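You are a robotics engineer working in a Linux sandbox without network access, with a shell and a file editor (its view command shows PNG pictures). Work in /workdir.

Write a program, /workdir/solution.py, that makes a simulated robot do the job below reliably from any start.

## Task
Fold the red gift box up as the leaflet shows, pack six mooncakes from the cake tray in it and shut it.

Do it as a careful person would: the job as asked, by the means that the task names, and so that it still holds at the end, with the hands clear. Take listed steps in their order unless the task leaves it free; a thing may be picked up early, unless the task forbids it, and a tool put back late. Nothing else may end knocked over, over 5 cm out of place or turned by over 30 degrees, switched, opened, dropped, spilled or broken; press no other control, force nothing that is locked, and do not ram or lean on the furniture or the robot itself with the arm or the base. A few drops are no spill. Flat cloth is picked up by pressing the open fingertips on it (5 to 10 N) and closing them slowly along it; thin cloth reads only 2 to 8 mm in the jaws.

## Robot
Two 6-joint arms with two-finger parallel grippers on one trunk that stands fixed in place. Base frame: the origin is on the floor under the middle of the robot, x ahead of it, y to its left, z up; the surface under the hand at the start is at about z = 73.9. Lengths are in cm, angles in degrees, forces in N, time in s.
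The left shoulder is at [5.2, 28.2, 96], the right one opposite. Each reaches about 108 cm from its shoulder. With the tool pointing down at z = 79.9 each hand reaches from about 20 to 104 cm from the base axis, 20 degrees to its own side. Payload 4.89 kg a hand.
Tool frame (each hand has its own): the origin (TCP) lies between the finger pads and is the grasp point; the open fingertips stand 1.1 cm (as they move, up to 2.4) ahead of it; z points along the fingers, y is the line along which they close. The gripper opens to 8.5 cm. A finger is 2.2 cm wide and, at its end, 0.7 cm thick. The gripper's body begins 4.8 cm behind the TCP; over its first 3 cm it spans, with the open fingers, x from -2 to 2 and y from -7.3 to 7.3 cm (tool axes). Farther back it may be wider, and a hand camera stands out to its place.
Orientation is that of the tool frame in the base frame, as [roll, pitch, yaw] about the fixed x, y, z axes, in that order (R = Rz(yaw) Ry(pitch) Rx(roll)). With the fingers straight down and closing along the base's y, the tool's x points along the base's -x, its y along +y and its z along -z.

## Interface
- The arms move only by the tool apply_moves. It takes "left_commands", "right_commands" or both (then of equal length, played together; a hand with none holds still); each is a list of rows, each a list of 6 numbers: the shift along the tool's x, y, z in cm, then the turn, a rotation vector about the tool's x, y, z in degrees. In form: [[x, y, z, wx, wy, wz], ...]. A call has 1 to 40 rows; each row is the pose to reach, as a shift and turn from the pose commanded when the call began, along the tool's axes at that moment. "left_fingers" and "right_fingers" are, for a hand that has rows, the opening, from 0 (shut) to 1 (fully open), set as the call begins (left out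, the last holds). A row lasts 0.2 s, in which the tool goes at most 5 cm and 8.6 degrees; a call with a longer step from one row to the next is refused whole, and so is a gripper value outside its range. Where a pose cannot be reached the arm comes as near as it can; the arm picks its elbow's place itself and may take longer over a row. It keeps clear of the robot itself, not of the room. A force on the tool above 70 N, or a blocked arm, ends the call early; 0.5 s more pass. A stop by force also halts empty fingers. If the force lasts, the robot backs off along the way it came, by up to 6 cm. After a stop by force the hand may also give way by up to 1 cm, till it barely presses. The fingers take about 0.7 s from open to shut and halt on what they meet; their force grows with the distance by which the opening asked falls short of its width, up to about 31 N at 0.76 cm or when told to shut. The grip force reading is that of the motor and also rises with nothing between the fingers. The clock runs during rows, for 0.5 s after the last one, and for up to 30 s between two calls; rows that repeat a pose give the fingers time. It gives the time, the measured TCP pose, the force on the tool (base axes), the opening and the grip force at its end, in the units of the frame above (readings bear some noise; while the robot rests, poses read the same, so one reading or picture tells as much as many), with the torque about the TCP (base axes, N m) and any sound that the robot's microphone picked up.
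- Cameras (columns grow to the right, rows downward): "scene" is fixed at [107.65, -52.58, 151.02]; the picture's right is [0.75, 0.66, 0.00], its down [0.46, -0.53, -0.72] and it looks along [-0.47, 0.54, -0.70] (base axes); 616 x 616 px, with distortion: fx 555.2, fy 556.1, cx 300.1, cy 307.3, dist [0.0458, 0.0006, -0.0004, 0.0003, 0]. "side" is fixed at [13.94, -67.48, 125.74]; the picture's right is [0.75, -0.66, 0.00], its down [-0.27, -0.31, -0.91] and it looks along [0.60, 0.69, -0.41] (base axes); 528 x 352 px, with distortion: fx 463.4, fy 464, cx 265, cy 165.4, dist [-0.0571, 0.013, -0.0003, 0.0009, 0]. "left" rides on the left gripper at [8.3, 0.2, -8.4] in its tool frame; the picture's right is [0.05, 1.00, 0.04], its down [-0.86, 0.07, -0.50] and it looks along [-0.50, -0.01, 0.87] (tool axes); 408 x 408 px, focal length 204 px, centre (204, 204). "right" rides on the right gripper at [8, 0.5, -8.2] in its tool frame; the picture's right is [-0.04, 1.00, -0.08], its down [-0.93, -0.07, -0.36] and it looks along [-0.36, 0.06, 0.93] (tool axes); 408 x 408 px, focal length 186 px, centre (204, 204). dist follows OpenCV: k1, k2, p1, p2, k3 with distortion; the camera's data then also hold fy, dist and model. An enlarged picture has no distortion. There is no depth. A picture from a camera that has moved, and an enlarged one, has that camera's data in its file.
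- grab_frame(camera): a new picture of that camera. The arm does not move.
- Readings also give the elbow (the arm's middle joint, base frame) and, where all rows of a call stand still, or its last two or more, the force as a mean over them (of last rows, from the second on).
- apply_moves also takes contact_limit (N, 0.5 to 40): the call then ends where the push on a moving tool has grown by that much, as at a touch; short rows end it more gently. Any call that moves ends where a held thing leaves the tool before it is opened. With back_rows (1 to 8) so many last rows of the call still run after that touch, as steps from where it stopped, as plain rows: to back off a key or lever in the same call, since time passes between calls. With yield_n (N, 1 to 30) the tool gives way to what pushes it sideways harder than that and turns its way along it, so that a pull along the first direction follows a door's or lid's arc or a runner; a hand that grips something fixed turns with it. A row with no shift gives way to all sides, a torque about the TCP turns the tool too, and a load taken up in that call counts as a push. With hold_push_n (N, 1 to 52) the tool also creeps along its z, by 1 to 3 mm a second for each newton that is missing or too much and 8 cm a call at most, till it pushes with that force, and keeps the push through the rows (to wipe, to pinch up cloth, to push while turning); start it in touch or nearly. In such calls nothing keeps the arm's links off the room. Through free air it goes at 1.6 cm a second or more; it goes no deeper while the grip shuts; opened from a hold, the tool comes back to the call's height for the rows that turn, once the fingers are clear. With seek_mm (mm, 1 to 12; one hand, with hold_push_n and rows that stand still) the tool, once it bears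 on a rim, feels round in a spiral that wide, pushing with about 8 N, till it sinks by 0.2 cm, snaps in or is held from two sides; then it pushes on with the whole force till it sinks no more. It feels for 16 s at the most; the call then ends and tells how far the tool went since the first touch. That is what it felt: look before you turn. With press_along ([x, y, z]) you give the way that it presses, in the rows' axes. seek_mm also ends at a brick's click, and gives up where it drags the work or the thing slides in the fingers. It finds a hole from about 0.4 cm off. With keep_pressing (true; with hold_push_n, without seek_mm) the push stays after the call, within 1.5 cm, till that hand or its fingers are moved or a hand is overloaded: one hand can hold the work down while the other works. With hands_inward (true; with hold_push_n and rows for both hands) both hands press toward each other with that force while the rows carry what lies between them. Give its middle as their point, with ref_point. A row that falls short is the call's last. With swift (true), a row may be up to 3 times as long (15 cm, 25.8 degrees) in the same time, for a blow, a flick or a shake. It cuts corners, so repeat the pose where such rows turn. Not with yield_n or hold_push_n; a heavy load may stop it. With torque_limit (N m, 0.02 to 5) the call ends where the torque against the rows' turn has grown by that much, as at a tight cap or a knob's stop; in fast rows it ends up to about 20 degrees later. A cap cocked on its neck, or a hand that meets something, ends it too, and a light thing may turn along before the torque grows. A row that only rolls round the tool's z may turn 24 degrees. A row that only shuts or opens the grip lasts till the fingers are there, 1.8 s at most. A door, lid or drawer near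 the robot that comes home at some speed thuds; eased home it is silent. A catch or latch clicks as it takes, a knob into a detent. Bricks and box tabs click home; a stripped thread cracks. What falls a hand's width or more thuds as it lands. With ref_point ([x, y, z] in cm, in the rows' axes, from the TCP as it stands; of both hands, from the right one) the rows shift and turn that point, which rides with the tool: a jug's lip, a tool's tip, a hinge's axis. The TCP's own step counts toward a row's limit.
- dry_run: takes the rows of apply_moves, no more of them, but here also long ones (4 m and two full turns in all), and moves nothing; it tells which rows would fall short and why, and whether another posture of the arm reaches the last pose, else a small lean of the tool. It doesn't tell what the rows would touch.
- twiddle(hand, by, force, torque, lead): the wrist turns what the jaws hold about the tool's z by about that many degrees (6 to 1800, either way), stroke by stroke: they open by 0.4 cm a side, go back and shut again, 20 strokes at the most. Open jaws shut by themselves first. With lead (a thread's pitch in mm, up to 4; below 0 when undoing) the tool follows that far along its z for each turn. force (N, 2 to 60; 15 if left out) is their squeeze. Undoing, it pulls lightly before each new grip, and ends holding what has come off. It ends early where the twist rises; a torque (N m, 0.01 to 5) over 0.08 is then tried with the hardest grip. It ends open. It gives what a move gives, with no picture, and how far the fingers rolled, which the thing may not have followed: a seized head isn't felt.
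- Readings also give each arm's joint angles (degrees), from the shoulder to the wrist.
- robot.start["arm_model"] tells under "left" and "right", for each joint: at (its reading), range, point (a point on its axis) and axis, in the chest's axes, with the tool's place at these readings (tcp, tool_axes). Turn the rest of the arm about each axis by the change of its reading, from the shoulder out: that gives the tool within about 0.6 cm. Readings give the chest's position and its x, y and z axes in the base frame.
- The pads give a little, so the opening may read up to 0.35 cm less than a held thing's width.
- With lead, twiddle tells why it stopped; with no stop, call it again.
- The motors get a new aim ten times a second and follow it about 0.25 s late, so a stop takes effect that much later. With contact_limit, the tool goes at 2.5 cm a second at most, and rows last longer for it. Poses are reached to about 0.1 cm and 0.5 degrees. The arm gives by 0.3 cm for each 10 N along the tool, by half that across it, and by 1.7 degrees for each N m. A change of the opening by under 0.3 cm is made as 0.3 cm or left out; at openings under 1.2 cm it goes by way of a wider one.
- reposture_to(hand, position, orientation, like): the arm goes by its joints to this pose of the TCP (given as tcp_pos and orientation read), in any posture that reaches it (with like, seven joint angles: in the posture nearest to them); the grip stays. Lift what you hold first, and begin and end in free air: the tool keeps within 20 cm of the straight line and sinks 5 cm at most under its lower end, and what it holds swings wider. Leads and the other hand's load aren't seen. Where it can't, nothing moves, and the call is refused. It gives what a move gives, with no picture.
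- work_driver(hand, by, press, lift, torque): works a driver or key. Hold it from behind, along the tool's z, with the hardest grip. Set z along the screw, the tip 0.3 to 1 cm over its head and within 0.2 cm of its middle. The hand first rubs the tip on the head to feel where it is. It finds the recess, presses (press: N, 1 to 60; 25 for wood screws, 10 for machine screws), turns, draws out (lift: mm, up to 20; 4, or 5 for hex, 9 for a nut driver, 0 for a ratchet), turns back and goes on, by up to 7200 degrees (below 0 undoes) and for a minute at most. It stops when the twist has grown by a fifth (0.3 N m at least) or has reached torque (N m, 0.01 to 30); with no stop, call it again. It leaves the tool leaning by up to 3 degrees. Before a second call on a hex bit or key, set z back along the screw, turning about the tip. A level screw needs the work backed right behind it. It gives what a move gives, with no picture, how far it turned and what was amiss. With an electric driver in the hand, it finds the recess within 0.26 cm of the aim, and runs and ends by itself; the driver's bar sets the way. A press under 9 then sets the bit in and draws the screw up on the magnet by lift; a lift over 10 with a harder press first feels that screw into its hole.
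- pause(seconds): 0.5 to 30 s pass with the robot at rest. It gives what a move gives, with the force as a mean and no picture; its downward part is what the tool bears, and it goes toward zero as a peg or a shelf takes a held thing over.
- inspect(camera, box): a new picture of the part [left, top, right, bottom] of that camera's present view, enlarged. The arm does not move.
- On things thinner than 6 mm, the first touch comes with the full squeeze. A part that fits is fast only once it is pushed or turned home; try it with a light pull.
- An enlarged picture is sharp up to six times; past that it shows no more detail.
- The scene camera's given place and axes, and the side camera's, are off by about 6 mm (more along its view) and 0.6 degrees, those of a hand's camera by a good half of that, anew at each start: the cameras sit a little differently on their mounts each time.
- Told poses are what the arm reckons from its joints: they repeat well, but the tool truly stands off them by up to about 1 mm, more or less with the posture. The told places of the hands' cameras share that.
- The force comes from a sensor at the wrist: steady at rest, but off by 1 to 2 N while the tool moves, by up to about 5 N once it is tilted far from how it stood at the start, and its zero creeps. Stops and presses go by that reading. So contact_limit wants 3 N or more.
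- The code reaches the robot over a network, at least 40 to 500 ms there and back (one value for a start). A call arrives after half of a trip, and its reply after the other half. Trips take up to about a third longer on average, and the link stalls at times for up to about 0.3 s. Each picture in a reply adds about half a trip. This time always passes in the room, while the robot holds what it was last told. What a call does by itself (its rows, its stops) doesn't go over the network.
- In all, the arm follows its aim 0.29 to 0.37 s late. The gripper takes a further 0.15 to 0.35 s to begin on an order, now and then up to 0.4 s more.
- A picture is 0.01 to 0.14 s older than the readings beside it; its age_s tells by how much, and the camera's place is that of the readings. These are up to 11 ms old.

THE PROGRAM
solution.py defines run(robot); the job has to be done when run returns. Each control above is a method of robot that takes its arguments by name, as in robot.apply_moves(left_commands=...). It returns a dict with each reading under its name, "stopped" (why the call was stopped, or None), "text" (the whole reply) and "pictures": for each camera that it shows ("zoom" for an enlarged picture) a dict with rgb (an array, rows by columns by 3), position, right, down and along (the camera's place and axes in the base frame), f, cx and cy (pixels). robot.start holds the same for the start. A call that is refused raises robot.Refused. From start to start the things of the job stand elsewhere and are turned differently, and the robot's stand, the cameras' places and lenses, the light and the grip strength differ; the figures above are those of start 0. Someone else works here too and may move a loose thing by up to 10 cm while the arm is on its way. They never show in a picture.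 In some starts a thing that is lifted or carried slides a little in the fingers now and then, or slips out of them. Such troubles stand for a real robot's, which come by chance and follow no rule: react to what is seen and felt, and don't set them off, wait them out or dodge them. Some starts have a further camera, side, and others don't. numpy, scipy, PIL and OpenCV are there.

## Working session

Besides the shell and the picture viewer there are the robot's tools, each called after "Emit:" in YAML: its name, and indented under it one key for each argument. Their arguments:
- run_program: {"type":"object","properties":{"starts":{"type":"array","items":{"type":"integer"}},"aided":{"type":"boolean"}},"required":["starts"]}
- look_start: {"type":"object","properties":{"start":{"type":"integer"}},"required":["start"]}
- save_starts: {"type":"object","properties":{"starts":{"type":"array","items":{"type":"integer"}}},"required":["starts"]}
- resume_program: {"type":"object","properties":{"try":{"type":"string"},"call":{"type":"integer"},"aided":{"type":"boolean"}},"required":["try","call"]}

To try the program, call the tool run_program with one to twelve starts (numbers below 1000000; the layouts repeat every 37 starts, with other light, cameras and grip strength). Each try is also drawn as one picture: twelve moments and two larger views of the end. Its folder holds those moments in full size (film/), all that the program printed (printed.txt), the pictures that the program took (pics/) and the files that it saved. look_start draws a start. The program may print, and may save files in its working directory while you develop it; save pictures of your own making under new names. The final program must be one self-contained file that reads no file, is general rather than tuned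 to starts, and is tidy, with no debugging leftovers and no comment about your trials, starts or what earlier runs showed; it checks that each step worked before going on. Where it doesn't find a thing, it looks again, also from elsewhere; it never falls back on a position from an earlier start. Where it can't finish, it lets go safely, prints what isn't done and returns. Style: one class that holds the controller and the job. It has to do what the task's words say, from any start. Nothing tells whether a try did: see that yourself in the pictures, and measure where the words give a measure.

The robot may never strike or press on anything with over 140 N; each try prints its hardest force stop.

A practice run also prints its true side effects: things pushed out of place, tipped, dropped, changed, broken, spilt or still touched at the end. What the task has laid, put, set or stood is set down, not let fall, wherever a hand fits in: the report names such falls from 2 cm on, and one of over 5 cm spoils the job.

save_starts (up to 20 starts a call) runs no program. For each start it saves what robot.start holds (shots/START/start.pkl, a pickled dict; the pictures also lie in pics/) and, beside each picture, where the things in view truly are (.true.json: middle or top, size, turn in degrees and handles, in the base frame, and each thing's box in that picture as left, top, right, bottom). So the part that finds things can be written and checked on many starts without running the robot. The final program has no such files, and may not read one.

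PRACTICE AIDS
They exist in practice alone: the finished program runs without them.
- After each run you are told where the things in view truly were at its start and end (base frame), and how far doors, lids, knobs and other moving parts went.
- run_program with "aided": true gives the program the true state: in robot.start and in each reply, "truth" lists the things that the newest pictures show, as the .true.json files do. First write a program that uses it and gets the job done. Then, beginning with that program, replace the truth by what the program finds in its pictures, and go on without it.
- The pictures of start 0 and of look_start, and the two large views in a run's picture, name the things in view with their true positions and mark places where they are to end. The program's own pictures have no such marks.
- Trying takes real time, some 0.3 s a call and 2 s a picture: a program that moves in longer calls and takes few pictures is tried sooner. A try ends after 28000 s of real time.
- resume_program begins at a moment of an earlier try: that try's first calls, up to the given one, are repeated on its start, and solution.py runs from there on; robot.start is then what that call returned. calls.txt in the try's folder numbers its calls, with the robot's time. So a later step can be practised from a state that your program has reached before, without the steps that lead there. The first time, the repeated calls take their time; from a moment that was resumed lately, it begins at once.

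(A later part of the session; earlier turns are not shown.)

Emit:
run_program:
  starts: [2000,2001,2002,2003,2004,2005,2006,2007,2008,2009]
  aided: true

```text
start 2000: the program ran to its end; ended at 1218 s after 761 calls; force stops 0; side effects: mc cake broken; picture: runs/068_start2000/film.png
truly, at the start (base frame, cm): red gift box middle [84.1, 27.7, 74.5], turned 30.0 degrees; mooncake middle [86.5, 0.0, 76.1], turned 180.0 degrees; red gift box inside top [84.1, 27.8, 74.6], turned 30.0 degrees; mooncake middle [90.5, -5.2, 76.1], turned 9.0 degrees; mooncake middle [75.0, -10.5, 76.1], turned 158.0 degrees; mooncake middle [84.8, -8.2, 76.1], turned 117.0 degrees; mooncake middle [81.2, -4.0, 76.1], turned -179.0 degrees; mooncake middle [80.7, -13.9, 76.1], turned 73.0 degrees; red gift box left back ear middle [68.7, 30.0, 74.5], turned to 0.0 degrees (shut 90.0, open 0.0); red gift box left side middle [73.6, 21.5, 74.5], turned to 0.0 degrees (shut 90.0, open 0.0); red gift box left lid wing middle [64.5, 38.9, 74.5], turned to 0.0 degrees (shut 90.0, open 0.0); red gift box back wall middle [79.2, 36.2, 74.5], turned to -0.0 degrees (shut 90.0, open 0.0); red gift box left front ear middle [78.7, 13.0, 74.5], turned to -0.0 degrees (shut 90.0, open 0.0); red gift box lid middle [74.4, 44.3, 74.5], turned to 0.0 degrees (shut 90.0, open 0.0); cake tray middle [82.3, -7.3, 74.9], turned -49.0 degrees; red gift box lid flap middle [69.8, 52.1, 74.5], turned to 0.0 degrees (shut 90.0, open 0.0)
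truly, at the end (base frame, cm): red gift box middle [72.4, 17.2, 74.5], turned 8.0 degrees; mooncake middle [77.4, 20.8, 75.9], turned 3.0 degrees; red gift box inside top [72.4, 17.4, 74.6], turned 8.0 degrees; mooncake middle [78.3, 15.3, 75.9], turned 172.0 degrees; mooncake middle [72.0, 19.8, 75.9], turned 144.0 degrees; mooncake middle [72.8, 14.7, 75.9], turned -104.0 degrees; mooncake middle [66.5, 19.1, 75.9], turned 111.0 degrees; mooncake middle [67.4, 13.9, 75.9], turned 67.0 degrees; red gift box left back ear middle [64.7, 23.1, 77.2], turned to 91.6 degrees (shut 90.0, open 0.0); red gift box back wall middle [71.4, 24.5, 77.2], turned to 87.7 degrees (shut 90.0, open 0.0); red gift box left lid wing middle [63.3, 16.0, 78.1], turned to 90.7 degrees (shut 90.0, open 0.0); red gift box left side middle [62.9, 15.9, 77.2], turned to 89.4 degrees (shut 90.0, open 0.0); red gift box right back ear middle [78.2, 25.0, 77.2], turned to 91.6 degrees (shut 90.0, open 0.0); red gift box lid middle [72.3, 17.8, 80.1], turned to 89.5 degrees (shut 90.0, open 0.0); cake tray middle [82.3, -7.3, 74.9], turned -49.0 degrees; red gift box left front ear middle [66.8, 9.4, 77.2], turned to 89.6 degrees (shut 90.0, open 0.0)
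truly, parts that move: red gift box left back ear turns from 90 (shut) to 0 (open) degrees: 0 at the start, -42.4 to 171.4 on the way, 91.6 at the end; red gift box left side turns from 90 (shut) to 0 (open) degrees: 0 at the start, 0 to 155.5 on the way, 89.4 at the end; red gift box left lid wing turns from 90 (shut) to 0 (open) degrees: 0 at the start, 0 to 172 on the way, 90.7 at the end; red gift box back wall turns from 90 (shut) to 0 (open) degrees: -0 at the start, -0.3 to 90.5 on the way, 87.7 at the end; red gift box left front ear turns from 90 (shut) to 0 (open) degrees: -0 at the start, -42.5 to 170.3 on the way, 89.6 at the end; red gift box lid turns from 90 (shut) to 0 (open) degrees: 0 at the start, -0.2 to 89.5 on the way, 89.5 at the end; red gift box lid flap turns from 90 (shut) to 0 (open) degrees: 0 at the start, 0 to 158.1 on the way, 89.9 at the end; red gift box front wall turns from 90 (shut) to 0 (open) degrees: -0 at the start, -0 to 90.5 on the way, 89.5 at the end
The box is folded, packed with six mooncakes and shut.

start 2001: the program ran to its end; ended at 1183 s after 750 calls; force stops 0; side effects: none; picture: runs/068_start2001/film.png
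truly, at the start (base frame, cm): red gift box middle [84.3, 23.2, 73.4], turned 21.0 degrees; mooncake middle [88.7, -12.9, 75.0], turned -16.0 degrees; red gift box inside top [84.3, 23.3, 73.5], turned 21.0 degrees; mooncake middle [91.7, -25.5, 75.0], turned -56.0 degrees; mooncake middle [86.8, -20.2, 75.0], turned 34.0 degrees; mooncake middle [94.5, -17.8, 75.0], turned 100.0 degrees; mooncake middle [99.2, -21.8, 75.0], turned -143.0 degrees; mooncake middle [82.7, -15.5, 75.0], turned 11.0 degrees; red gift box left back ear middle [69.5, 28.0, 73.4], turned to 0.0 degrees (shut 90.0, open 0.0); red gift box left lid wing middle [66.9, 37.6, 73.4], turned to 0.0 degrees (shut 90.0, open 0.0); red gift box left side middle [72.9, 18.9, 73.4], turned to 0.0 degrees (shut 90.0, open 0.0); red gift box back wall middle [80.9, 32.4, 73.4], turned to -0.0 degrees (shut 90.0, open 0.0); red gift box lid middle [77.5, 41.2, 73.4], turned to 0.0 degrees (shut 90.0, open 0.0); red gift box lid flap middle [74.3, 49.7, 73.4], turned to 0.0 degrees (shut 90.0, open 0.0); red gift box left front ear middle [76.5, 9.6, 73.4], turned to -0.0 degrees (shut 90.0, open 0.0); red gift box right lid wing middle [87.9, 45.5, 73.4], turned to 0.0 degrees (shut 90.0, open 0.0)
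truly, at the end (base frame, cm): red gift box middle [76.0, 9.0, 73.4], turned 3.0 degrees; mooncake middle [81.3, 12.0, 74.8], turned -95.0 degrees; red gift box inside top [76.0, 9.1, 73.5], turned 3.0 degrees; mooncake middle [81.5, 6.4, 74.8], turned 102.0 degrees; mooncake middle [75.8, 11.7, 74.8], turned -1.0 degrees; mooncake middle [76.1, 6.2, 74.8], turned -11.0 degrees; mooncake middle [70.5, 11.5, 74.8], turned 108.0 degrees; mooncake middle [70.6, 5.8, 74.8], turned -56.0 degrees; red gift box left back ear middle [68.8, 15.5, 76.0], turned to 91.4 degrees (shut 90.0, open 0.0); red gift box left front ear middle [69.6, 1.7, 76.0], turned to 89.6 degrees (shut 90.0, open 0.0); red gift box back wall middle [75.6, 16.3, 76.0], turned to 87.7 degrees (shut 90.0, open 0.0); red gift box left lid wing middle [66.7, 8.6, 76.9], turned to 90.6 degrees (shut 90.0, open 0.0); red gift box left side middle [66.3, 8.5, 76.0], turned to 89.3 degrees (shut 90.0, open 0.0); red gift box wall top middle [76.3, 2.0, 78.7], turned to 84.5 degrees (shut 90.0, open 0.0); red gift box front wall middle [76.3, 1.8, 76.0], turned to 89.5 degrees (shut 90.0, open 0.0); red gift box lid flap middle [76.3, 2.6, 77.0], turned to 89.8 degrees (shut 90.0, open 0.0)
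truly, parts that move: red gift box left back ear turns from 90 (shut) to 0 (open) degrees: 0 at the start, -44 to 171.3 on the way, 91.4 at the end; red gift box left lid wing turns from 90 (shut) to 0 (open) degrees: 0 at the start, 0 to 172 on the way, 90.6 at the end; red gift box left side turns from 90 (shut) to 0 (open) degrees: 0 at the start, 0 to 156 on the way, 89.3 at the end; red gift box back wall turns from 90 (shut) to 0 (open) degrees: -0 at the start, -0.1 to 90.5 on the way, 87.7 at the end; red gift box lid turns from 90 (shut) to 0 (open) degrees: 0 at the start, -0.3 to 89.7 on the way, 89.7 at the end; red gift box lid flap turns from 90 (shut) to 0 (open) degrees: 0 at the start, 0 to 159.4 on the way, 89.8 at the end; red gift box left front ear turns from 90 (shut) to 0 (open) degrees: -0 at the start, -44 to 170.4 on the way, 89.6 at the end; red gift box right lid wing turns from 90 (shut) to 0 (open) degrees: 0 at the start, 0 to 172 on the way, 90.7 at the end
The box is folded, packed with six mooncakes and shut.

start 2002: the program ran to its end; ended at 1353 s after 669 calls; force stops 0; side effects: none; picture: runs/068_start2002/film.png
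truly, at the start (base frame, cm): red gift box middle [76.4, 10.6, 74.0], turned -7.0 degrees; mooncake middle [78.3, -30.7, 75.4], turned 107.0 degrees; red gift box inside top [76.4, 10.7, 74.1], turned -7.0 degrees; mooncake middle [74.8, -20.7, 75.4], turned -78.0 degrees; mooncake middle [65.6, -37.3, 75.4], turned -170.0 degrees; mooncake middle [63.6, -29.1, 75.4], turned -137.0 degrees; mooncake middle [72.1, -31.8, 75.4], turned -68.0 degrees; mooncake middle [69.3, -26.6, 75.4], turned -62.0 degrees; red gift box left side middle [64.3, 12.0, 74.0], turned to 0.0 degrees (shut 90.0, open 0.0); red gift box left back ear middle [65.5, 21.7, 74.0], turned to 0.0 degrees (shut 90.0, open 0.0); cake tray middle [70.2, -29.3, 74.3], turned 119.0 degrees; red gift box left front ear middle [63.2, 2.2, 74.0], turned to -0.0 degrees (shut 90.0, open 0.0); red gift box back wall middle [77.6, 20.3, 74.0], turned to -0.0 degrees (shut 90.0, open 0.0); red gift box left lid wing middle [67.6, 31.4, 74.0], turned to 0.0 degrees (shut 90.0, open 0.0); red gift box front wall middle [75.3, 0.8, 74.0], turned to -0.0 degrees (shut 90.0, open 0.0); red gift box wall top middle [74.9, -2.0, 74.0], turned to -0.0 degrees (shut 90.0, open 0.0)
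truly, at the end (base frame, cm): red gift box middle [74.1, 12.5, 74.0], turned 2.0 degrees; mooncake middle [79.7, 15.4, 75.3], turned -76.0 degrees; red gift box inside top [74.1, 12.6, 74.1], turned 2.0 degrees; mooncake middle [80.1, 9.8, 75.3], turned -77.0 degrees; mooncake middle [74.1, 15.1, 75.3], turned -135.0 degrees; mooncake middle [74.2, 9.7, 75.3], turned 108.0 degrees; mooncake middle [68.5, 14.9, 75.3], turned -66.0 degrees; mooncake middle [69.0, 9.5, 75.3], turned 9.0 degrees; cake tray middle [70.2, -29.3, 74.3], turned 119.0 degrees; red gift box left back ear middle [67.0, 19.1, 76.6], turned to 92.2 degrees (shut 90.0, open 0.0); red gift box back wall middle [73.9, 19.8, 76.6], turned to 87.9 degrees (shut 90.0, open 0.0); red gift box left lid wing middle [64.9, 12.3, 77.3], turned to 92.0 degrees (shut 90.0, open 0.0); red gift box left side middle [64.5, 12.1, 76.6], turned to 89.4 degrees (shut 90.0, open 0.0); red gift box left front ear middle [67.7, 5.3, 76.6], turned to 89.6 degrees (shut 90.0, open 0.0); red gift box lid middle [74.1, 13.0, 79.3], turned to 90.8 degrees (shut 90.0, open 0.0); red gift box right back ear middle [80.7, 19.6, 76.6], turned to 92.2 degrees (shut 90.0, open 0.0)
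truly, parts that move: red gift box left side turns from 90 (shut) to 0 (open) degrees: 0 at the start, 0 to 155.4 on the way, 89.4 at the end; red gift box left back ear turns from 90 (shut) to 0 (open) degrees: 0 at the start, -42.4 to 170.6 on the way, 92.2 at the end; red gift box left front ear turns from 90 (shut) to 0 (open) degrees: -0 at the start, -42.4 to 169.8 on the way, 89.6 at the end; red gift box back wall turns from 90 (shut) to 0 (open) degrees: -0 at the start, -0.2 to 90.5 on the way, 87.9 at the end; red gift box left lid wing turns from 90 (shut) to 0 (open) degrees: 0 at the start, 0 to 172 on the way, 92 at the end; red gift box front wall turns from 90 (shut) to 0 (open) degrees: -0 at the start, -0 to 90.5 on the way, 89.5 at the end; red gift box wall top turns from 90 (shut) to 0 (open) degrees: -0 at the start, -0 to 101.1 on the way, 90.5 at the end; red gift box right side turns from 90 (shut) to 0 (open) degrees: 0 at the start, 0 to 155 on the way, 89.4 at the end
The box is folded, packed with six mooncakes and shut.

start 2003: the program ran to its end; ended at 1444 s after 994 calls; force stops 0; side effects: none; picture: runs/068_start2003/film.png
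truly, at the start (base frame, cm): red gift box middle [80.3, 32.7, 73.5], turned 56.0 degrees; mooncake middle [80.0, -4.1, 75.1], turned -104.0 degrees; red gift box inside top [80.2, 32.8, 73.6], turned 56.0 degrees; mooncake middle [95.8, -7.9, 75.1], turned -27.0 degrees; mooncake middle [89.4, -9.4, 75.1], turned 49.0 degrees; mooncake middle [83.0, -9.5, 75.1], turned 160.0 degrees; mooncake middle [94.0, -1.7, 75.1], turned 123.0 degrees; mooncake middle [87.9, -2.3, 75.1], turned -134.0 degrees; red gift box left lid wing middle [57.7, 34.3, 73.5], turned to 0.0 degrees (shut 90.0, open 0.0); red gift box left back ear middle [65.4, 28.0, 73.5], turned to 0.0 degrees (shut 90.0, open 0.0); red gift box lid middle [64.3, 43.4, 73.5], turned to -0.0 degrees (shut 90.0, open 0.0); red gift box back wall middle [72.1, 38.2, 73.5], turned to -0.0 degrees (shut 90.0, open 0.0); red gift box lid flap middle [56.8, 48.4, 73.5], turned to -0.0 degrees (shut 90.0, open 0.0); red gift box left side middle [73.5, 22.6, 73.5], turned to 0.0 degrees (shut 90.0, open 0.0); red gift box right lid wing middle [70.2, 53.0, 73.5], turned to 0.0 degrees (shut 90.0, open 0.0); red gift box right back ear middle [79.0, 48.3, 73.5], turned to 0.0 degrees (shut 90.0, open 0.0)
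truly, at the end (base frame, cm): red gift box middle [77.9, 15.4, 73.5], turned -5.0 degrees; mooncake middle [83.7, 17.5, 74.9], turned 163.0 degrees; red gift box inside top [77.9, 15.5, 73.6], turned -5.0 degrees; mooncake middle [83.3, 12.1, 74.9], turned -47.0 degrees; mooncake middle [79.0, 10.0, 76.0], turned 174.0 degrees; mooncake middle [78.2, 18.1, 74.9], turned -155.0 degrees; mooncake middle [77.2, 13.4, 75.9], turned -139.0 degrees; mooncake middle [72.7, 18.4, 74.9], turned 29.0 degrees; red gift box wall top middle [77.3, 8.4, 78.7], turned to 88.9 degrees (shut 90.0, open 0.0); red gift box inner wall middle [77.3, 8.7, 76.2], turned to 90.3 degrees (shut 90.0, open 0.0); red gift box front wall middle [77.3, 8.2, 76.1], turned to 89.5 degrees (shut 90.0, open 0.0); red gift box right front ear middle [84.0, 7.8, 76.1], turned to 89.6 degrees (shut 90.0, open 0.0); red gift box left front ear middle [70.6, 9.0, 76.1], turned to 89.6 degrees (shut 90.0, open 0.0); red gift box right side middle [87.5, 14.5, 76.1], turned to 89.4 degrees (shut 90.0, open 0.0); red gift box left side middle [68.3, 16.3, 76.1], turned to 89.4 degrees (shut 90.0, open 0.0); red gift box right back ear middle [85.4, 21.6, 76.1], turned to 91.7 degrees (shut 90.0, open 0.0)
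truly, parts that move: red gift box left lid wing turns from 90 (shut) to 0 (open) degrees: 0 at the start, 0 to 172 on the way, 90.7 at the end; red gift box left back ear turns from 90 (shut) to 0 (open) degrees: 0 at the start, -46.4 to 171 on the way, 92 at the end; red gift box lid turns from 90 (shut) to 0 (open) degrees: -0 at the start, -0.5 to 8.9 on the way, -0.5 at the end; red gift box back wall turns from 90 (shut) to 0 (open) degrees: -0 at the start, -0.3 to 29.2 on the way, 28.3 at the end; red gift box lid flap turns from 90 (shut) to 0 (open) degrees: -0 at the start, -0 to 160.3 on the way, 49.3 at the end; red gift box left side turns from 90 (shut) to 0 (open) degrees: 0 at the start, 0 to 156.6 on the way, 89.4 at the end; red gift box right lid wing turns from 90 (shut) to 0 (open) degrees: 0 at the start, 0 to 172 on the way, 90.8 at the end; red gift box right back ear turns from 90 (shut) to 0 (open) degrees: 0 at the start, -41.1 to 171.1 on the way, 91.7 at the end
Not done, as the work makes no headway. Still to fold: lid. Cakes still to pack: 1.

start 2004: the program ran to its end; ended at 1071 s after 652 calls; force stops 0; side effects: none; picture: runs/068_start2004/film.png
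truly, at the start (base frame, cm): red gift box middle [79.2, 1.7, 75.0], turned -28.0 degrees; mooncake middle [81.4, -42.6, 76.6], turned 15.0 degrees; red gift box inside top [79.3, 1.8, 75.1], turned -28.0 degrees; mooncake middle [65.7, -36.9, 76.6], turned 160.0 degrees; mooncake middle [80.4, -36.2, 76.6], turned 141.0 degrees; mooncake middle [72.7, -36.1, 76.6], turned 99.0 degrees; mooncake middle [65.0, -43.6, 76.6], turned 46.0 degrees; mooncake middle [72.2, -44.0, 76.6], turned 128.0 degrees; red gift box left front ear middle [63.8, -1.3, 75.0], turned to -0.0 degrees (shut 90.0, open 0.0); red gift box left side middle [68.5, 7.5, 75.0], turned to 0.0 degrees (shut 90.0, open 0.0); red gift box inner wall middle [71.9, -11.9, 75.0], turned to -0.0 degrees (shut 90.0, open 0.0); red gift box wall top middle [73.3, -9.5, 75.0], turned to -0.0 degrees (shut 90.0, open 0.0); red gift box front wall middle [74.6, -7.0, 75.0], turned to -0.0 degrees (shut 90.0, open 0.0); red gift box left back ear middle [73.1, 16.0, 75.0], turned to 0.0 degrees (shut 90.0, open 0.0); cake tray middle [74.1, -40.7, 75.4], turned 90.0 degrees; red gift box back wall middle [83.9, 10.3, 75.0], turned to -0.0 degrees (shut 90.0, open 0.0)
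truly, at the end (base frame, cm): red gift box middle [75.9, 11.0, 75.0], turned 2.0 degrees; mooncake middle [81.6, 14.1, 76.4], turned 101.0 degrees; red gift box inside top [75.9, 11.1, 75.1], turned 2.0 degrees; mooncake middle [81.6, 8.5, 76.4], turned 143.0 degrees; mooncake middle [75.8, 13.6, 76.4], turned 162.0 degrees; mooncake middle [76.1, 8.2, 76.4], turned 17.0 degrees; mooncake middle [70.9, 7.9, 76.4], turned -140.0 degrees; mooncake middle [70.4, 13.4, 76.4], turned 48.0 degrees; cake tray middle [74.1, -40.7, 75.4], turned 90.0 degrees; red gift box left back ear middle [68.8, 17.7, 77.6], turned to 90.6 degrees (shut 90.0, open 0.0); red gift box back wall middle [75.6, 18.3, 77.6], turned to 87.7 degrees (shut 90.0, open 0.0); red gift box left lid wing middle [66.7, 10.8, 78.5], turned to 90.6 degrees (shut 90.0, open 0.0); red gift box left front ear middle [69.5, 3.8, 77.6], turned to 89.6 degrees (shut 90.0, open 0.0); red gift box left side middle [66.3, 10.6, 77.6], turned to 89.4 degrees (shut 90.0, open 0.0); red gift box wall top middle [76.2, 4.0, 80.2], turned to 89.6 degrees (shut 90.0, open 0.0); red gift box lid middle [75.9, 11.6, 80.5], turned to 89.7 degrees (shut 90.0, open 0.0)
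truly, parts that move: red gift box left front ear turns from 90 (shut) to 0 (open) degrees: -0 at the start, -44.7 to 172 on the way, 89.6 at the end; red gift box left side turns from 90 (shut) to 0 (open) degrees: 0 at the start, 0 to 156 on the way, 89.4 at the end; red gift box inner wall turns from 90 (shut) to 0 (open) degrees: -0 at the start, -0 to 128.5 on the way, 89.6 at the end; red gift box wall top turns from 90 (shut) to 0 (open) degrees: -0 at the start, -0 to 92.7 on the way, 89.6 at the end; red gift box front wall turns from 90 (shut) to 0 (open) degrees: -0 at the start, -0 to 90.5 on the way, 89.5 at the end; red gift box left back ear turns from 90 (shut) to 0 (open) degrees: 0 at the start, -44.7 to 171 on the way, 90.6 at the end; red gift box back wall turns from 90 (shut) to 0 (open) degrees: -0 at the start, -0.2 to 90.5 on the way, 87.7 at the end; red gift box right side turns from 90 (shut) to 0 (open) degrees: 0 at the start, 0 to 153.9 on the way, 89.4 at the end
The box is folded, packed with six mooncakes and shut.

start 2005: the program ran to its end; ended at 1555 s after 962 calls; force stops 0; side effects: mooncake was let fall 4 cm into its place; picture: runs/068_start2005/film.png
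truly, at the start (base frame, cm): red gift box middle [71.1, 2.0, 74.3], turned -8.0 degrees; mooncake middle [69.7, -29.0, 75.8], turned -53.0 degrees; red gift box inside top [71.1, 2.1, 74.4], turned -8.0 degrees; mooncake middle [85.1, -31.2, 75.8], turned -117.0 degrees; mooncake middle [78.3, -34.1, 75.8], turned 17.0 degrees; mooncake middle [82.4, -24.2, 75.8], turned -141.0 degrees; mooncake middle [71.1, -37.3, 75.8], turned -59.0 degrees; mooncake middle [75.7, -27.4, 75.8], turned 89.0 degrees; red gift box left side middle [59.0, 3.8, 74.3], turned to 0.0 degrees (shut 90.0, open 0.0); red gift box left front ear middle [57.6, -6.0, 74.3], turned to -0.0 degrees (shut 90.0, open 0.0); red gift box left back ear middle [60.5, 13.4, 74.3], turned to 0.0 degrees (shut 90.0, open 0.0); red gift box front wall middle [69.7, -7.8, 74.3], turned to -0.0 degrees (shut 90.0, open 0.0); red gift box wall top middle [69.2, -10.6, 74.3], turned to -0.0 degrees (shut 90.0, open 0.0); red gift box back wall middle [72.6, 11.7, 74.3], turned to -0.0 degrees (shut 90.0, open 0.0); red gift box inner wall middle [68.8, -13.3, 74.3], turned to -0.0 degrees (shut 90.0, open 0.0); red gift box left lid wing middle [62.9, 23.0, 74.3], turned to 0.0 degrees (shut 90.0, open 0.0)
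truly, at the end (base frame, cm): red gift box middle [67.3, 1.6, 74.3], turned -8.0 degrees; mooncake middle [73.0, 3.4, 75.7], turned -133.0 degrees; red gift box inside top [67.3, 1.7, 74.4], turned -8.0 degrees; mooncake middle [72.4, -1.8, 75.7], turned 82.0 degrees; mooncake middle [67.7, 4.2, 75.7], turned -40.0 degrees; mooncake middle [66.8, -2.2, 75.7], turned -109.0 degrees; mooncake middle [67.0, -1.1, 78.2], turned 22.0 degrees; mooncake middle [62.3, 4.8, 75.7], turned -51.0 degrees; red gift box wall top middle [66.3, -5.4, 79.5], turned to 85.2 degrees (shut 90.0, open 0.0); red gift box inner wall middle [66.4, -5.1, 77.0], turned to 94.0 degrees (shut 90.0, open 0.0); red gift box front wall middle [66.3, -5.6, 76.9], turned to 89.5 degrees (shut 90.0, open 0.0); red gift box right front ear middle [73.0, -6.3, 76.9], turned to 89.6 degrees (shut 90.0, open 0.0); red gift box left front ear middle [59.7, -4.4, 76.9], turned to 89.6 degrees (shut 90.0, open 0.0); red gift box right side middle [76.9, 0.2, 76.9], turned to 89.1 degrees (shut 90.0, open 0.0); red gift box left side middle [57.8, 2.9, 76.9], turned to 89.1 degrees (shut 90.0, open 0.0); red gift box right back ear middle [75.1, 7.4, 76.9], turned to 92.6 degrees (shut 90.0, open 0.0)
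truly, parts that move: red gift box left side turns from 90 (shut) to 0 (open) degrees: 0 at the start, 0 to 156.9 on the way, 89.1 at the end; red gift box left front ear turns from 90 (shut) to 0 (open) degrees: -0 at the start, -48 to 171.7 on the way, 89.6 at the end; red gift box left back ear turns from 90 (shut) to 0 (open) degrees: 0 at the start, -47.9 to 171.7 on the way, 93.3 at the end; red gift box front wall turns from 90 (shut) to 0 (open) degrees: -0 at the start, -0 to 90.5 on the way, 89.5 at the end; red gift box wall top turns from 90 (shut) to 0 (open) degrees: -0 at the start, -0 to 88.5 on the way, 85.2 at the end; red gift box back wall turns from 90 (shut) to 0 (open) degrees: -0 at the start, -0.2 to 29.8 on the way, 29.6 at the end; red gift box inner wall turns from 90 (shut) to 0 (open) degrees: -0 at the start, -0 to 127.8 on the way, 94 at the end; red gift box left lid wing turns from 90 (shut) to 0 (open) degrees: 0 at the start, 0 to 172 on the way, 91.4 at the end
Not done, as the work makes no headway. Still to fold: lid. Cakes still to pack: 2.

start 2006: the program ran to its end; ended at 2231 s after 1261 calls; force stops 0; side effects: mooncake was let fall 4 cm into its place; picture: runs/068_start2006/film.png
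truly, at the start (base frame, cm): red gift box middle [66.8, 36.0, 73.8], turned 38.0 degrees; mooncake middle [74.1, 3.1, 75.4], turned 17.0 degrees; red gift box inside top [66.8, 36.1, 73.9], turned 38.0 degrees; mooncake middle [70.8, -5.1, 75.4], turned 92.0 degrees; mooncake middle [66.9, 7.2, 75.4], turned 125.0 degrees; mooncake middle [77.7, -5.4, 75.4], turned 113.0 degrees; mooncake middle [73.2, 11.0, 75.4], turned -46.0 degrees; mooncake middle [67.9, 0.6, 75.4], turned 102.0 degrees; red gift box left side middle [57.2, 28.5, 73.8], turned to 0.0 degrees (shut 90.0, open 0.0); red gift box back wall middle [60.8, 43.8, 73.8], turned to -0.0 degrees (shut 90.0, open 0.0); red gift box front wall middle [72.9, 28.3, 73.8], turned to -0.0 degrees (shut 90.0, open 0.0); red gift box left back ear middle [51.2, 36.2, 73.8], turned to 0.0 degrees (shut 90.0, open 0.0); red gift box left front ear middle [63.3, 20.7, 73.8], turned to -0.0 degrees (shut 90.0, open 0.0); red gift box wall top middle [74.6, 26.0, 73.8], turned to -0.0 degrees (shut 90.0, open 0.0); red gift box inner wall middle [76.3, 23.8, 73.8], turned to -0.0 degrees (shut 90.0, open 0.0); red gift box right side middle [76.5, 43.5, 73.8], turned to 0.0 degrees (shut 90.0, open 0.0)
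truly, at the end (base frame, cm): red gift box middle [60.9, 40.9, 73.8], turned 10.0 degrees; mooncake middle [65.9, 44.3, 75.2], turned -50.0 degrees; red gift box inside top [60.8, 41.0, 73.9], turned 10.0 degrees; mooncake middle [66.8, 38.9, 75.2], turned 106.0 degrees; mooncake middle [60.5, 43.2, 75.2], turned 99.0 degrees; mooncake middle [61.8, 38.0, 75.2], turned 84.0 degrees; mooncake middle [55.1, 42.1, 75.2], turned 92.0 degrees; mooncake middle [56.4, 34.9, 76.3], turned 7.0 degrees; red gift box wall top middle [62.1, 34.0, 79.0], turned to 90.1 degrees (shut 90.0, open 0.0); red gift box left front ear middle [55.6, 32.8, 76.4], turned to 89.6 degrees (shut 90.0, open 0.0); red gift box inner wall middle [62.1, 34.3, 76.4], turned to 89.1 degrees (shut 90.0, open 0.0); red gift box front wall middle [62.2, 33.8, 76.4], turned to 89.5 degrees (shut 90.0, open 0.0); red gift box left side middle [51.4, 39.1, 76.4], turned to 89.9 degrees (shut 90.0, open 0.0); red gift box right front ear middle [68.7, 35.2, 76.4], turned to 89.6 degrees (shut 90.0, open 0.0); red gift box left back ear middle [52.9, 46.4, 76.4], turned to 92.1 degrees (shut 90.0, open 0.0); red gift box right side middle [70.3, 42.6, 76.4], turned to 89.2 degrees (shut 90.0, open 0.0)
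truly, parts that move: red gift box left side turns from 90 (shut) to 0 (open) degrees: 0 at the start, 0 to 157.3 on the way, 89.9 at the end; red gift box back wall turns from 90 (shut) to 0 (open) degrees: -0 at the start, -0.2 to 29.6 on the way, 27.5 at the end; red gift box front wall turns from 90 (shut) to 0 (open) degrees: -0 at the start, -0 to 90.5 on the way, 89.5 at the end; red gift box left back ear turns from 90 (shut) to 0 (open) degrees: 0 at the start, -49.2 to 169.6 on the way, 92.1 at the end; red gift box left front ear turns from 90 (shut) to 0 (open) degrees: -0 at the start, -49.2 to 170.9 on the way, 89.6 at the end; red gift box wall top turns from 90 (shut) to 0 (open) degrees: -0 at the start, -0 to 102.1 on the way, 90.1 at the end; red gift box inner wall turns from 90 (shut) to 0 (open) degrees: -0 at the start, -0 to 106.8 on the way, 89.1 at the end; red gift box right side turns from 90 (shut) to 0 (open) degrees: 0 at the start, 0 to 155.6 on the way, 89.2 at the end
Not done, as the jaws found no cake. Still to fold: lid. Cakes still to pack: 1.

start 2007: the program ran to its end; ended at 2963 s after 1836 calls; force stops 0; side effects: none; picture: runs/068_start2007/film.png
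truly, at the start (base frame, cm): red gift box middle [71.4, -17.3, 74.0], turned -10.0 degrees; mooncake middle [69.2, -39.9, 75.7], turned -98.0 degrees; red gift box inside top [71.5, -17.2, 74.1], turned -10.0 degrees; mooncake middle [69.1, -46.7, 75.6], turned 73.0 degrees; mooncake middle [82.8, -43.9, 75.7], turned 155.0 degrees; mooncake middle [80.8, -51.5, 75.6], turned 59.0 degrees; mooncake middle [74.7, -47.0, 75.6], turned 39.0 degrees; mooncake middle [76.0, -41.1, 75.7], turned -155.0 degrees; red gift box left back ear middle [61.1, -5.7, 74.0], turned to 0.0 degrees (shut 90.0, open 0.0); red gift box left lid wing middle [63.6, 3.9, 74.0], turned to 0.0 degrees (shut 90.0, open 0.0); red gift box left side middle [59.4, -15.3, 74.0], turned to -0.0 degrees (shut 90.0, open 0.0); red gift box back wall middle [73.1, -7.6, 74.0], turned to 0.0 degrees (shut 90.0, open 0.0); red gift box lid middle [74.7, 1.7, 74.0], turned to 0.0 degrees (shut 90.0, open 0.0); red gift box left front ear middle [57.8, -25.0, 74.0], turned to -0.0 degrees (shut 90.0, open 0.0); red gift box lid flap middle [76.2, 10.6, 74.0], turned to 0.0 degrees (shut 90.0, open 0.0); red gift box front wall middle [69.8, -27.0, 74.0], turned to -0.0 degrees (shut 90.0, open 0.0)
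truly, at the end (base frame, cm): red gift box middle [70.0, -8.5, 74.0], turned -11.0 degrees; mooncake middle [74.2, -34.5, 75.7], turned -103.0 degrees; red gift box inside top [70.0, -8.4, 74.1], turned -11.0 degrees; mooncake middle [69.1, -46.7, 75.6], turned 73.0 degrees; mooncake middle [82.7, -44.0, 75.6], turned 155.0 degrees; mooncake middle [80.8, -51.5, 75.6], turned 60.0 degrees; mooncake middle [74.7, -47.0, 75.6], turned 39.0 degrees; mooncake middle [76.0, -41.2, 75.6], turned -155.0 degrees; red gift box wall top middle [68.7, -15.4, 79.2], turned to 93.7 degrees (shut 90.0, open 0.0); red gift box inner wall middle [68.8, -15.1, 76.6], turned to 85.5 degrees (shut 90.0, open 0.0); red gift box front wall middle [68.7, -15.6, 76.6], turned to 89.5 degrees (shut 90.0, open 0.0); red gift box right side middle [79.5, -10.3, 76.6], turned to 89.7 degrees (shut 90.0, open 0.0); red gift box right front ear middle [75.3, -16.6, 76.6], turned to 89.6 degrees (shut 90.0, open 0.0); red gift box left front ear middle [62.1, -14.2, 76.6], turned to 89.6 degrees (shut 90.0, open 0.0); red gift box right back ear middle [78.0, -3.0, 76.6], turned to 91.2 degrees (shut 90.0, open 0.0); red gift box left side middle [60.6, -6.7, 76.6], turned to 89.7 degrees (shut 90.0, open 0.0)
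truly, parts that move: red gift box left back ear turns from 90 (shut) to 0 (open) degrees: 0 at the start, -45 to 171.1 on the way, 92.4 at the end; red gift box left lid wing turns from 90 (shut) to 0 (open) degrees: 0 at the start, 0 to 172 on the way, 91.4 at the end; red gift box left side turns from 90 (shut) to 0 (open) degrees: -0 at the start, -0 to 156.1 on the way, 89.7 at the end; red gift box back wall turns from 90 (shut) to 0 (open) degrees: 0 at the start, -0.1 to 29.1 on the way, 29.1 at the end; red gift box lid turns from 90 (shut) to 0 (open) degrees: 0 at the start, -0.4 to 9.3 on the way, -0.4 at the end; red gift box left front ear turns from 90 (shut) to 0 (open) degrees: -0 at the start, -45.1 to 170.4 on the way, 89.6 at the end; red gift box lid flap turns from 90 (shut) to 0 (open) degrees: 0 at the start, 0 to 159.8 on the way, 48.8 at the end; red gift box front wall turns from 90 (shut) to 0 (open) degrees: -0 at the start, -0 to 90.5 on the way, 89.5 at the end
Not done, as the work makes no headway. Still to fold: lid. Cakes still to pack: 6.

start 2008: the program ran to its end; ended at 885 s after 584 calls; force stops 0; side effects: mc cake broken; picture: runs/068_start2008/film.png
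truly, at the start (base frame, cm): red gift box middle [69.6, 20.9, 74.0], turned 1.0 degrees; mooncake middle [75.3, 0.9, 75.7], turned -111.0 degrees; red gift box inside top [69.6, 21.0, 74.1], turned 1.0 degrees; mooncake middle [78.0, -4.3, 75.7], turned 17.0 degrees; mooncake middle [75.0, -14.0, 75.6], turned 106.0 degrees; mooncake middle [72.5, -8.1, 75.7], turned -54.0 degrees; mooncake middle [82.5, -9.7, 75.6], turned 113.0 degrees; mooncake middle [69.4, -2.9, 75.7], turned -101.0 degrees; red gift box left back ear middle [57.3, 30.5, 74.0], turned to 0.0 degrees (shut 90.0, open 0.0); red gift box left side middle [57.4, 20.7, 74.0], turned to -0.0 degrees (shut 90.0, open 0.0); red gift box left lid wing middle [58.1, 40.4, 74.0], turned to 0.0 degrees (shut 90.0, open 0.0); red gift box left front ear middle [57.6, 10.8, 74.0], turned to -0.0 degrees (shut 90.0, open 0.0); red gift box back wall middle [69.5, 30.7, 74.0], turned to -0.0 degrees (shut 90.0, open 0.0); red gift box lid middle [69.4, 40.2, 74.0], turned to 0.0 degrees (shut 90.0, open 0.0); red gift box front wall middle [69.7, 11.1, 74.0], turned to -0.0 degrees (shut 90.0, open 0.0); red gift box wall top middle [69.8, 8.2, 74.0], turned to -0.0 degrees (shut 90.0, open 0.0)
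truly, at the end (base frame, cm): red gift box middle [62.5, 33.7, 74.0], turned 19.0 degrees; mooncake middle [67.2, 38.1, 75.4], turned -123.0 degrees; red gift box inside top [62.5, 33.8, 74.1], turned 19.0 degrees; mooncake middle [68.8, 32.9, 75.4], turned -99.0 degrees; mooncake middle [62.1, 36.4, 75.4], turned 19.0 degrees; mooncake middle [63.5, 31.4, 75.4], turned -41.0 degrees; mooncake middle [58.5, 26.9, 76.0], turned 17.0 degrees; mooncake middle [75.0, -13.9, 75.6], turned 107.0 degrees; red gift box left lid wing middle [48.2, 47.6, 81.0], turned to 90.4 degrees (shut 90.0, open 0.0); red gift box lid middle [56.8, 51.0, 79.0], turned to -1.5 degrees (shut 90.0, open 0.0); red gift box lid flap middle [54.6, 57.5, 83.9], turned to 48.9 degrees (shut 90.0, open 0.0); red gift box left back ear middle [53.9, 38.1, 76.6], turned to 91.3 degrees (shut 90.0, open 0.0); red gift box right lid wing middle [65.7, 53.4, 81.0], turned to 90.4 degrees (shut 90.0, open 0.0); red gift box back wall middle [59.5, 42.8, 75.1], turned to 25.4 degrees (shut 90.0, open 0.0); red gift box right back ear middle [66.8, 42.4, 76.6], turned to 92.0 degrees (shut 90.0, open 0.0); red gift box left side middle [53.4, 30.7, 76.6], turned to 89.6 degrees (shut 90.0, open 0.0)
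truly, parts that move: red gift box left back ear turns from 90 (shut) to 0 (open) degrees: 0 at the start, -49.2 to 170.6 on the way, 91.3 at the end; red gift box left side turns from 90 (shut) to 0 (open) degrees: -0 at the start, -0 to 157.3 on the way, 89.6 at the end; red gift box left lid wing turns from 90 (shut) to 0 (open) degrees: 0 at the start, 0 to 172 on the way, 90.4 at the end; red gift box left front ear turns from 90 (shut) to 0 (open) degrees: -0 at the start, -49.2 to 172 on the way, 89.6 at the end; red gift box back wall turns from 90 (shut) to 0 (open) degrees: -0 at the start, -0.4 to 29.9 on the way, 25.4 at the end; red gift box lid turns from 90 (shut) to 0 (open) degrees: 0 at the start, -1.5 to 8.8 on the way, -1.5 at the end; red gift box front wall turns from 90 (shut) to 0 (open) degrees: -0 at the start, -0 to 90.6 on the way, 89.5 at the end; red gift box wall top turns from 90 (shut) to 0 (open) degrees: -0 at the start, -0 to 102.1 on the way, 93 at the end
Not done, as the box is not to be made out. Still to fold: lid. Cakes still to pack: 1.

start 2009: the program ran to its end; ended at 1123 s after 667 calls; force stops 0; side effects: none; picture: runs/068_start2009/film.png
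truly, at the start (base frame, cm): red gift box middle [75.2, 16.0, 75.0], turned -12.0 degrees; mooncake middle [87.6, -27.7, 76.7], turned -164.0 degrees; red gift box inside top [75.2, 16.1, 75.1], turned -12.0 degrees; mooncake middle [83.3, -19.9, 76.7], turned 35.0 degrees; mooncake middle [80.5, -25.5, 76.7], turned -76.0 degrees; mooncake middle [89.2, -19.1, 76.7], turned 76.0 degrees; mooncake middle [75.7, -16.1, 76.7], turned 82.0 degrees; mooncake middle [74.1, -22.2, 76.7], turned -125.0 degrees; red gift box left side middle [63.2, 18.5, 75.0], turned to 0.0 degrees (shut 90.0, open 0.0); red gift box left front ear middle [61.2, 8.8, 75.0], turned to -0.0 degrees (shut 90.0, open 0.0); red gift box left back ear middle [65.3, 28.1, 75.0], turned to 0.0 degrees (shut 90.0, open 0.0); red gift box front wall middle [73.2, 6.4, 75.0], turned to -0.0 degrees (shut 90.0, open 0.0); red gift box wall top middle [72.6, 3.6, 75.0], turned to -0.0 degrees (shut 90.0, open 0.0); red gift box back wall middle [77.2, 25.6, 75.0], turned to -0.0 degrees (shut 90.0, open 0.0); red gift box inner wall middle [72.0, 0.9, 75.0], turned to -0.0 degrees (shut 90.0, open 0.0); red gift box left lid wing middle [68.2, 37.5, 75.0], turned to 0.0 degrees (shut 90.0, open 0.0)
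truly, at the end (base frame, cm): red gift box middle [72.7, 11.8, 75.0], turned -12.0 degrees; mooncake middle [78.7, 13.4, 76.5], turned 84.0 degrees; red gift box inside top [72.8, 11.9, 75.1], turned -12.0 degrees; mooncake middle [77.4, 8.1, 76.5], turned 23.0 degrees; mooncake middle [73.3, 14.5, 76.5], turned -122.0 degrees; mooncake middle [72.3, 9.4, 76.5], turned 77.0 degrees; mooncake middle [68.0, 15.3, 76.5], turned -72.0 degrees; mooncake middle [67.0, 10.2, 76.5], turned -161.0 degrees; red gift box left back ear middle [67.4, 19.9, 77.6], turned to 91.8 degrees (shut 90.0, open 0.0); red gift box left lid wing middle [63.7, 13.8, 78.5], turned to 90.7 degrees (shut 90.0, open 0.0); red gift box left side middle [63.3, 13.8, 77.6], turned to 89.3 degrees (shut 90.0, open 0.0); red gift box back wall middle [74.2, 18.9, 77.6], turned to 87.8 degrees (shut 90.0, open 0.0); cake tray middle [83.3, -22.0, 75.4], turned 75.0 degrees; red gift box left front ear middle [64.7, 6.3, 77.6], turned to 89.6 degrees (shut 90.0, open 0.0); red gift box wall top middle [71.3, 4.9, 80.2], turned to 89.3 degrees (shut 90.0, open 0.0); red gift box lid middle [72.9, 12.3, 80.5], turned to 89.8 degrees (shut 90.0, open 0.0)
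truly, parts that move: red gift box left side turns from 90 (shut) to 0 (open) degrees: 0 at the start, 0 to 156.7 on the way, 89.3 at the end; red gift box left front ear turns from 90 (shut) to 0 (open) degrees: -0 at the start, -47.6 to 170.2 on the way, 89.6 at the end; red gift box left back ear turns from 90 (shut) to 0 (open) degrees: 0 at the start, -47.5 to 172 on the way, 91.8 at the end; red gift box front wall turns from 90 (shut) to 0 (open) degrees: -0 at the start, -0 to 90.5 on the way, 89.5 at the end; red gift box wall top turns from 90 (shut) to 0 (open) degrees: -0 at the start, -0 to 102.1 on the way, 89.3 at the end; red gift box back wall turns from 90 (shut) to 0 (open) degrees: -0 at the start, -0.2 to 90.5 on the way, 87.8 at the end; red gift box inner wall turns from 90 (shut) to 0 (open) degrees: -0 at the start, -0 to 106.3 on the way, 89.9 at the end; red gift box left lid wing turns from 90 (shut) to 0 (open) degrees: 0 at the start, 0 to 172 on the way, 90.7 at the end
The box is folded, packed with six mooncakes and shut.
```

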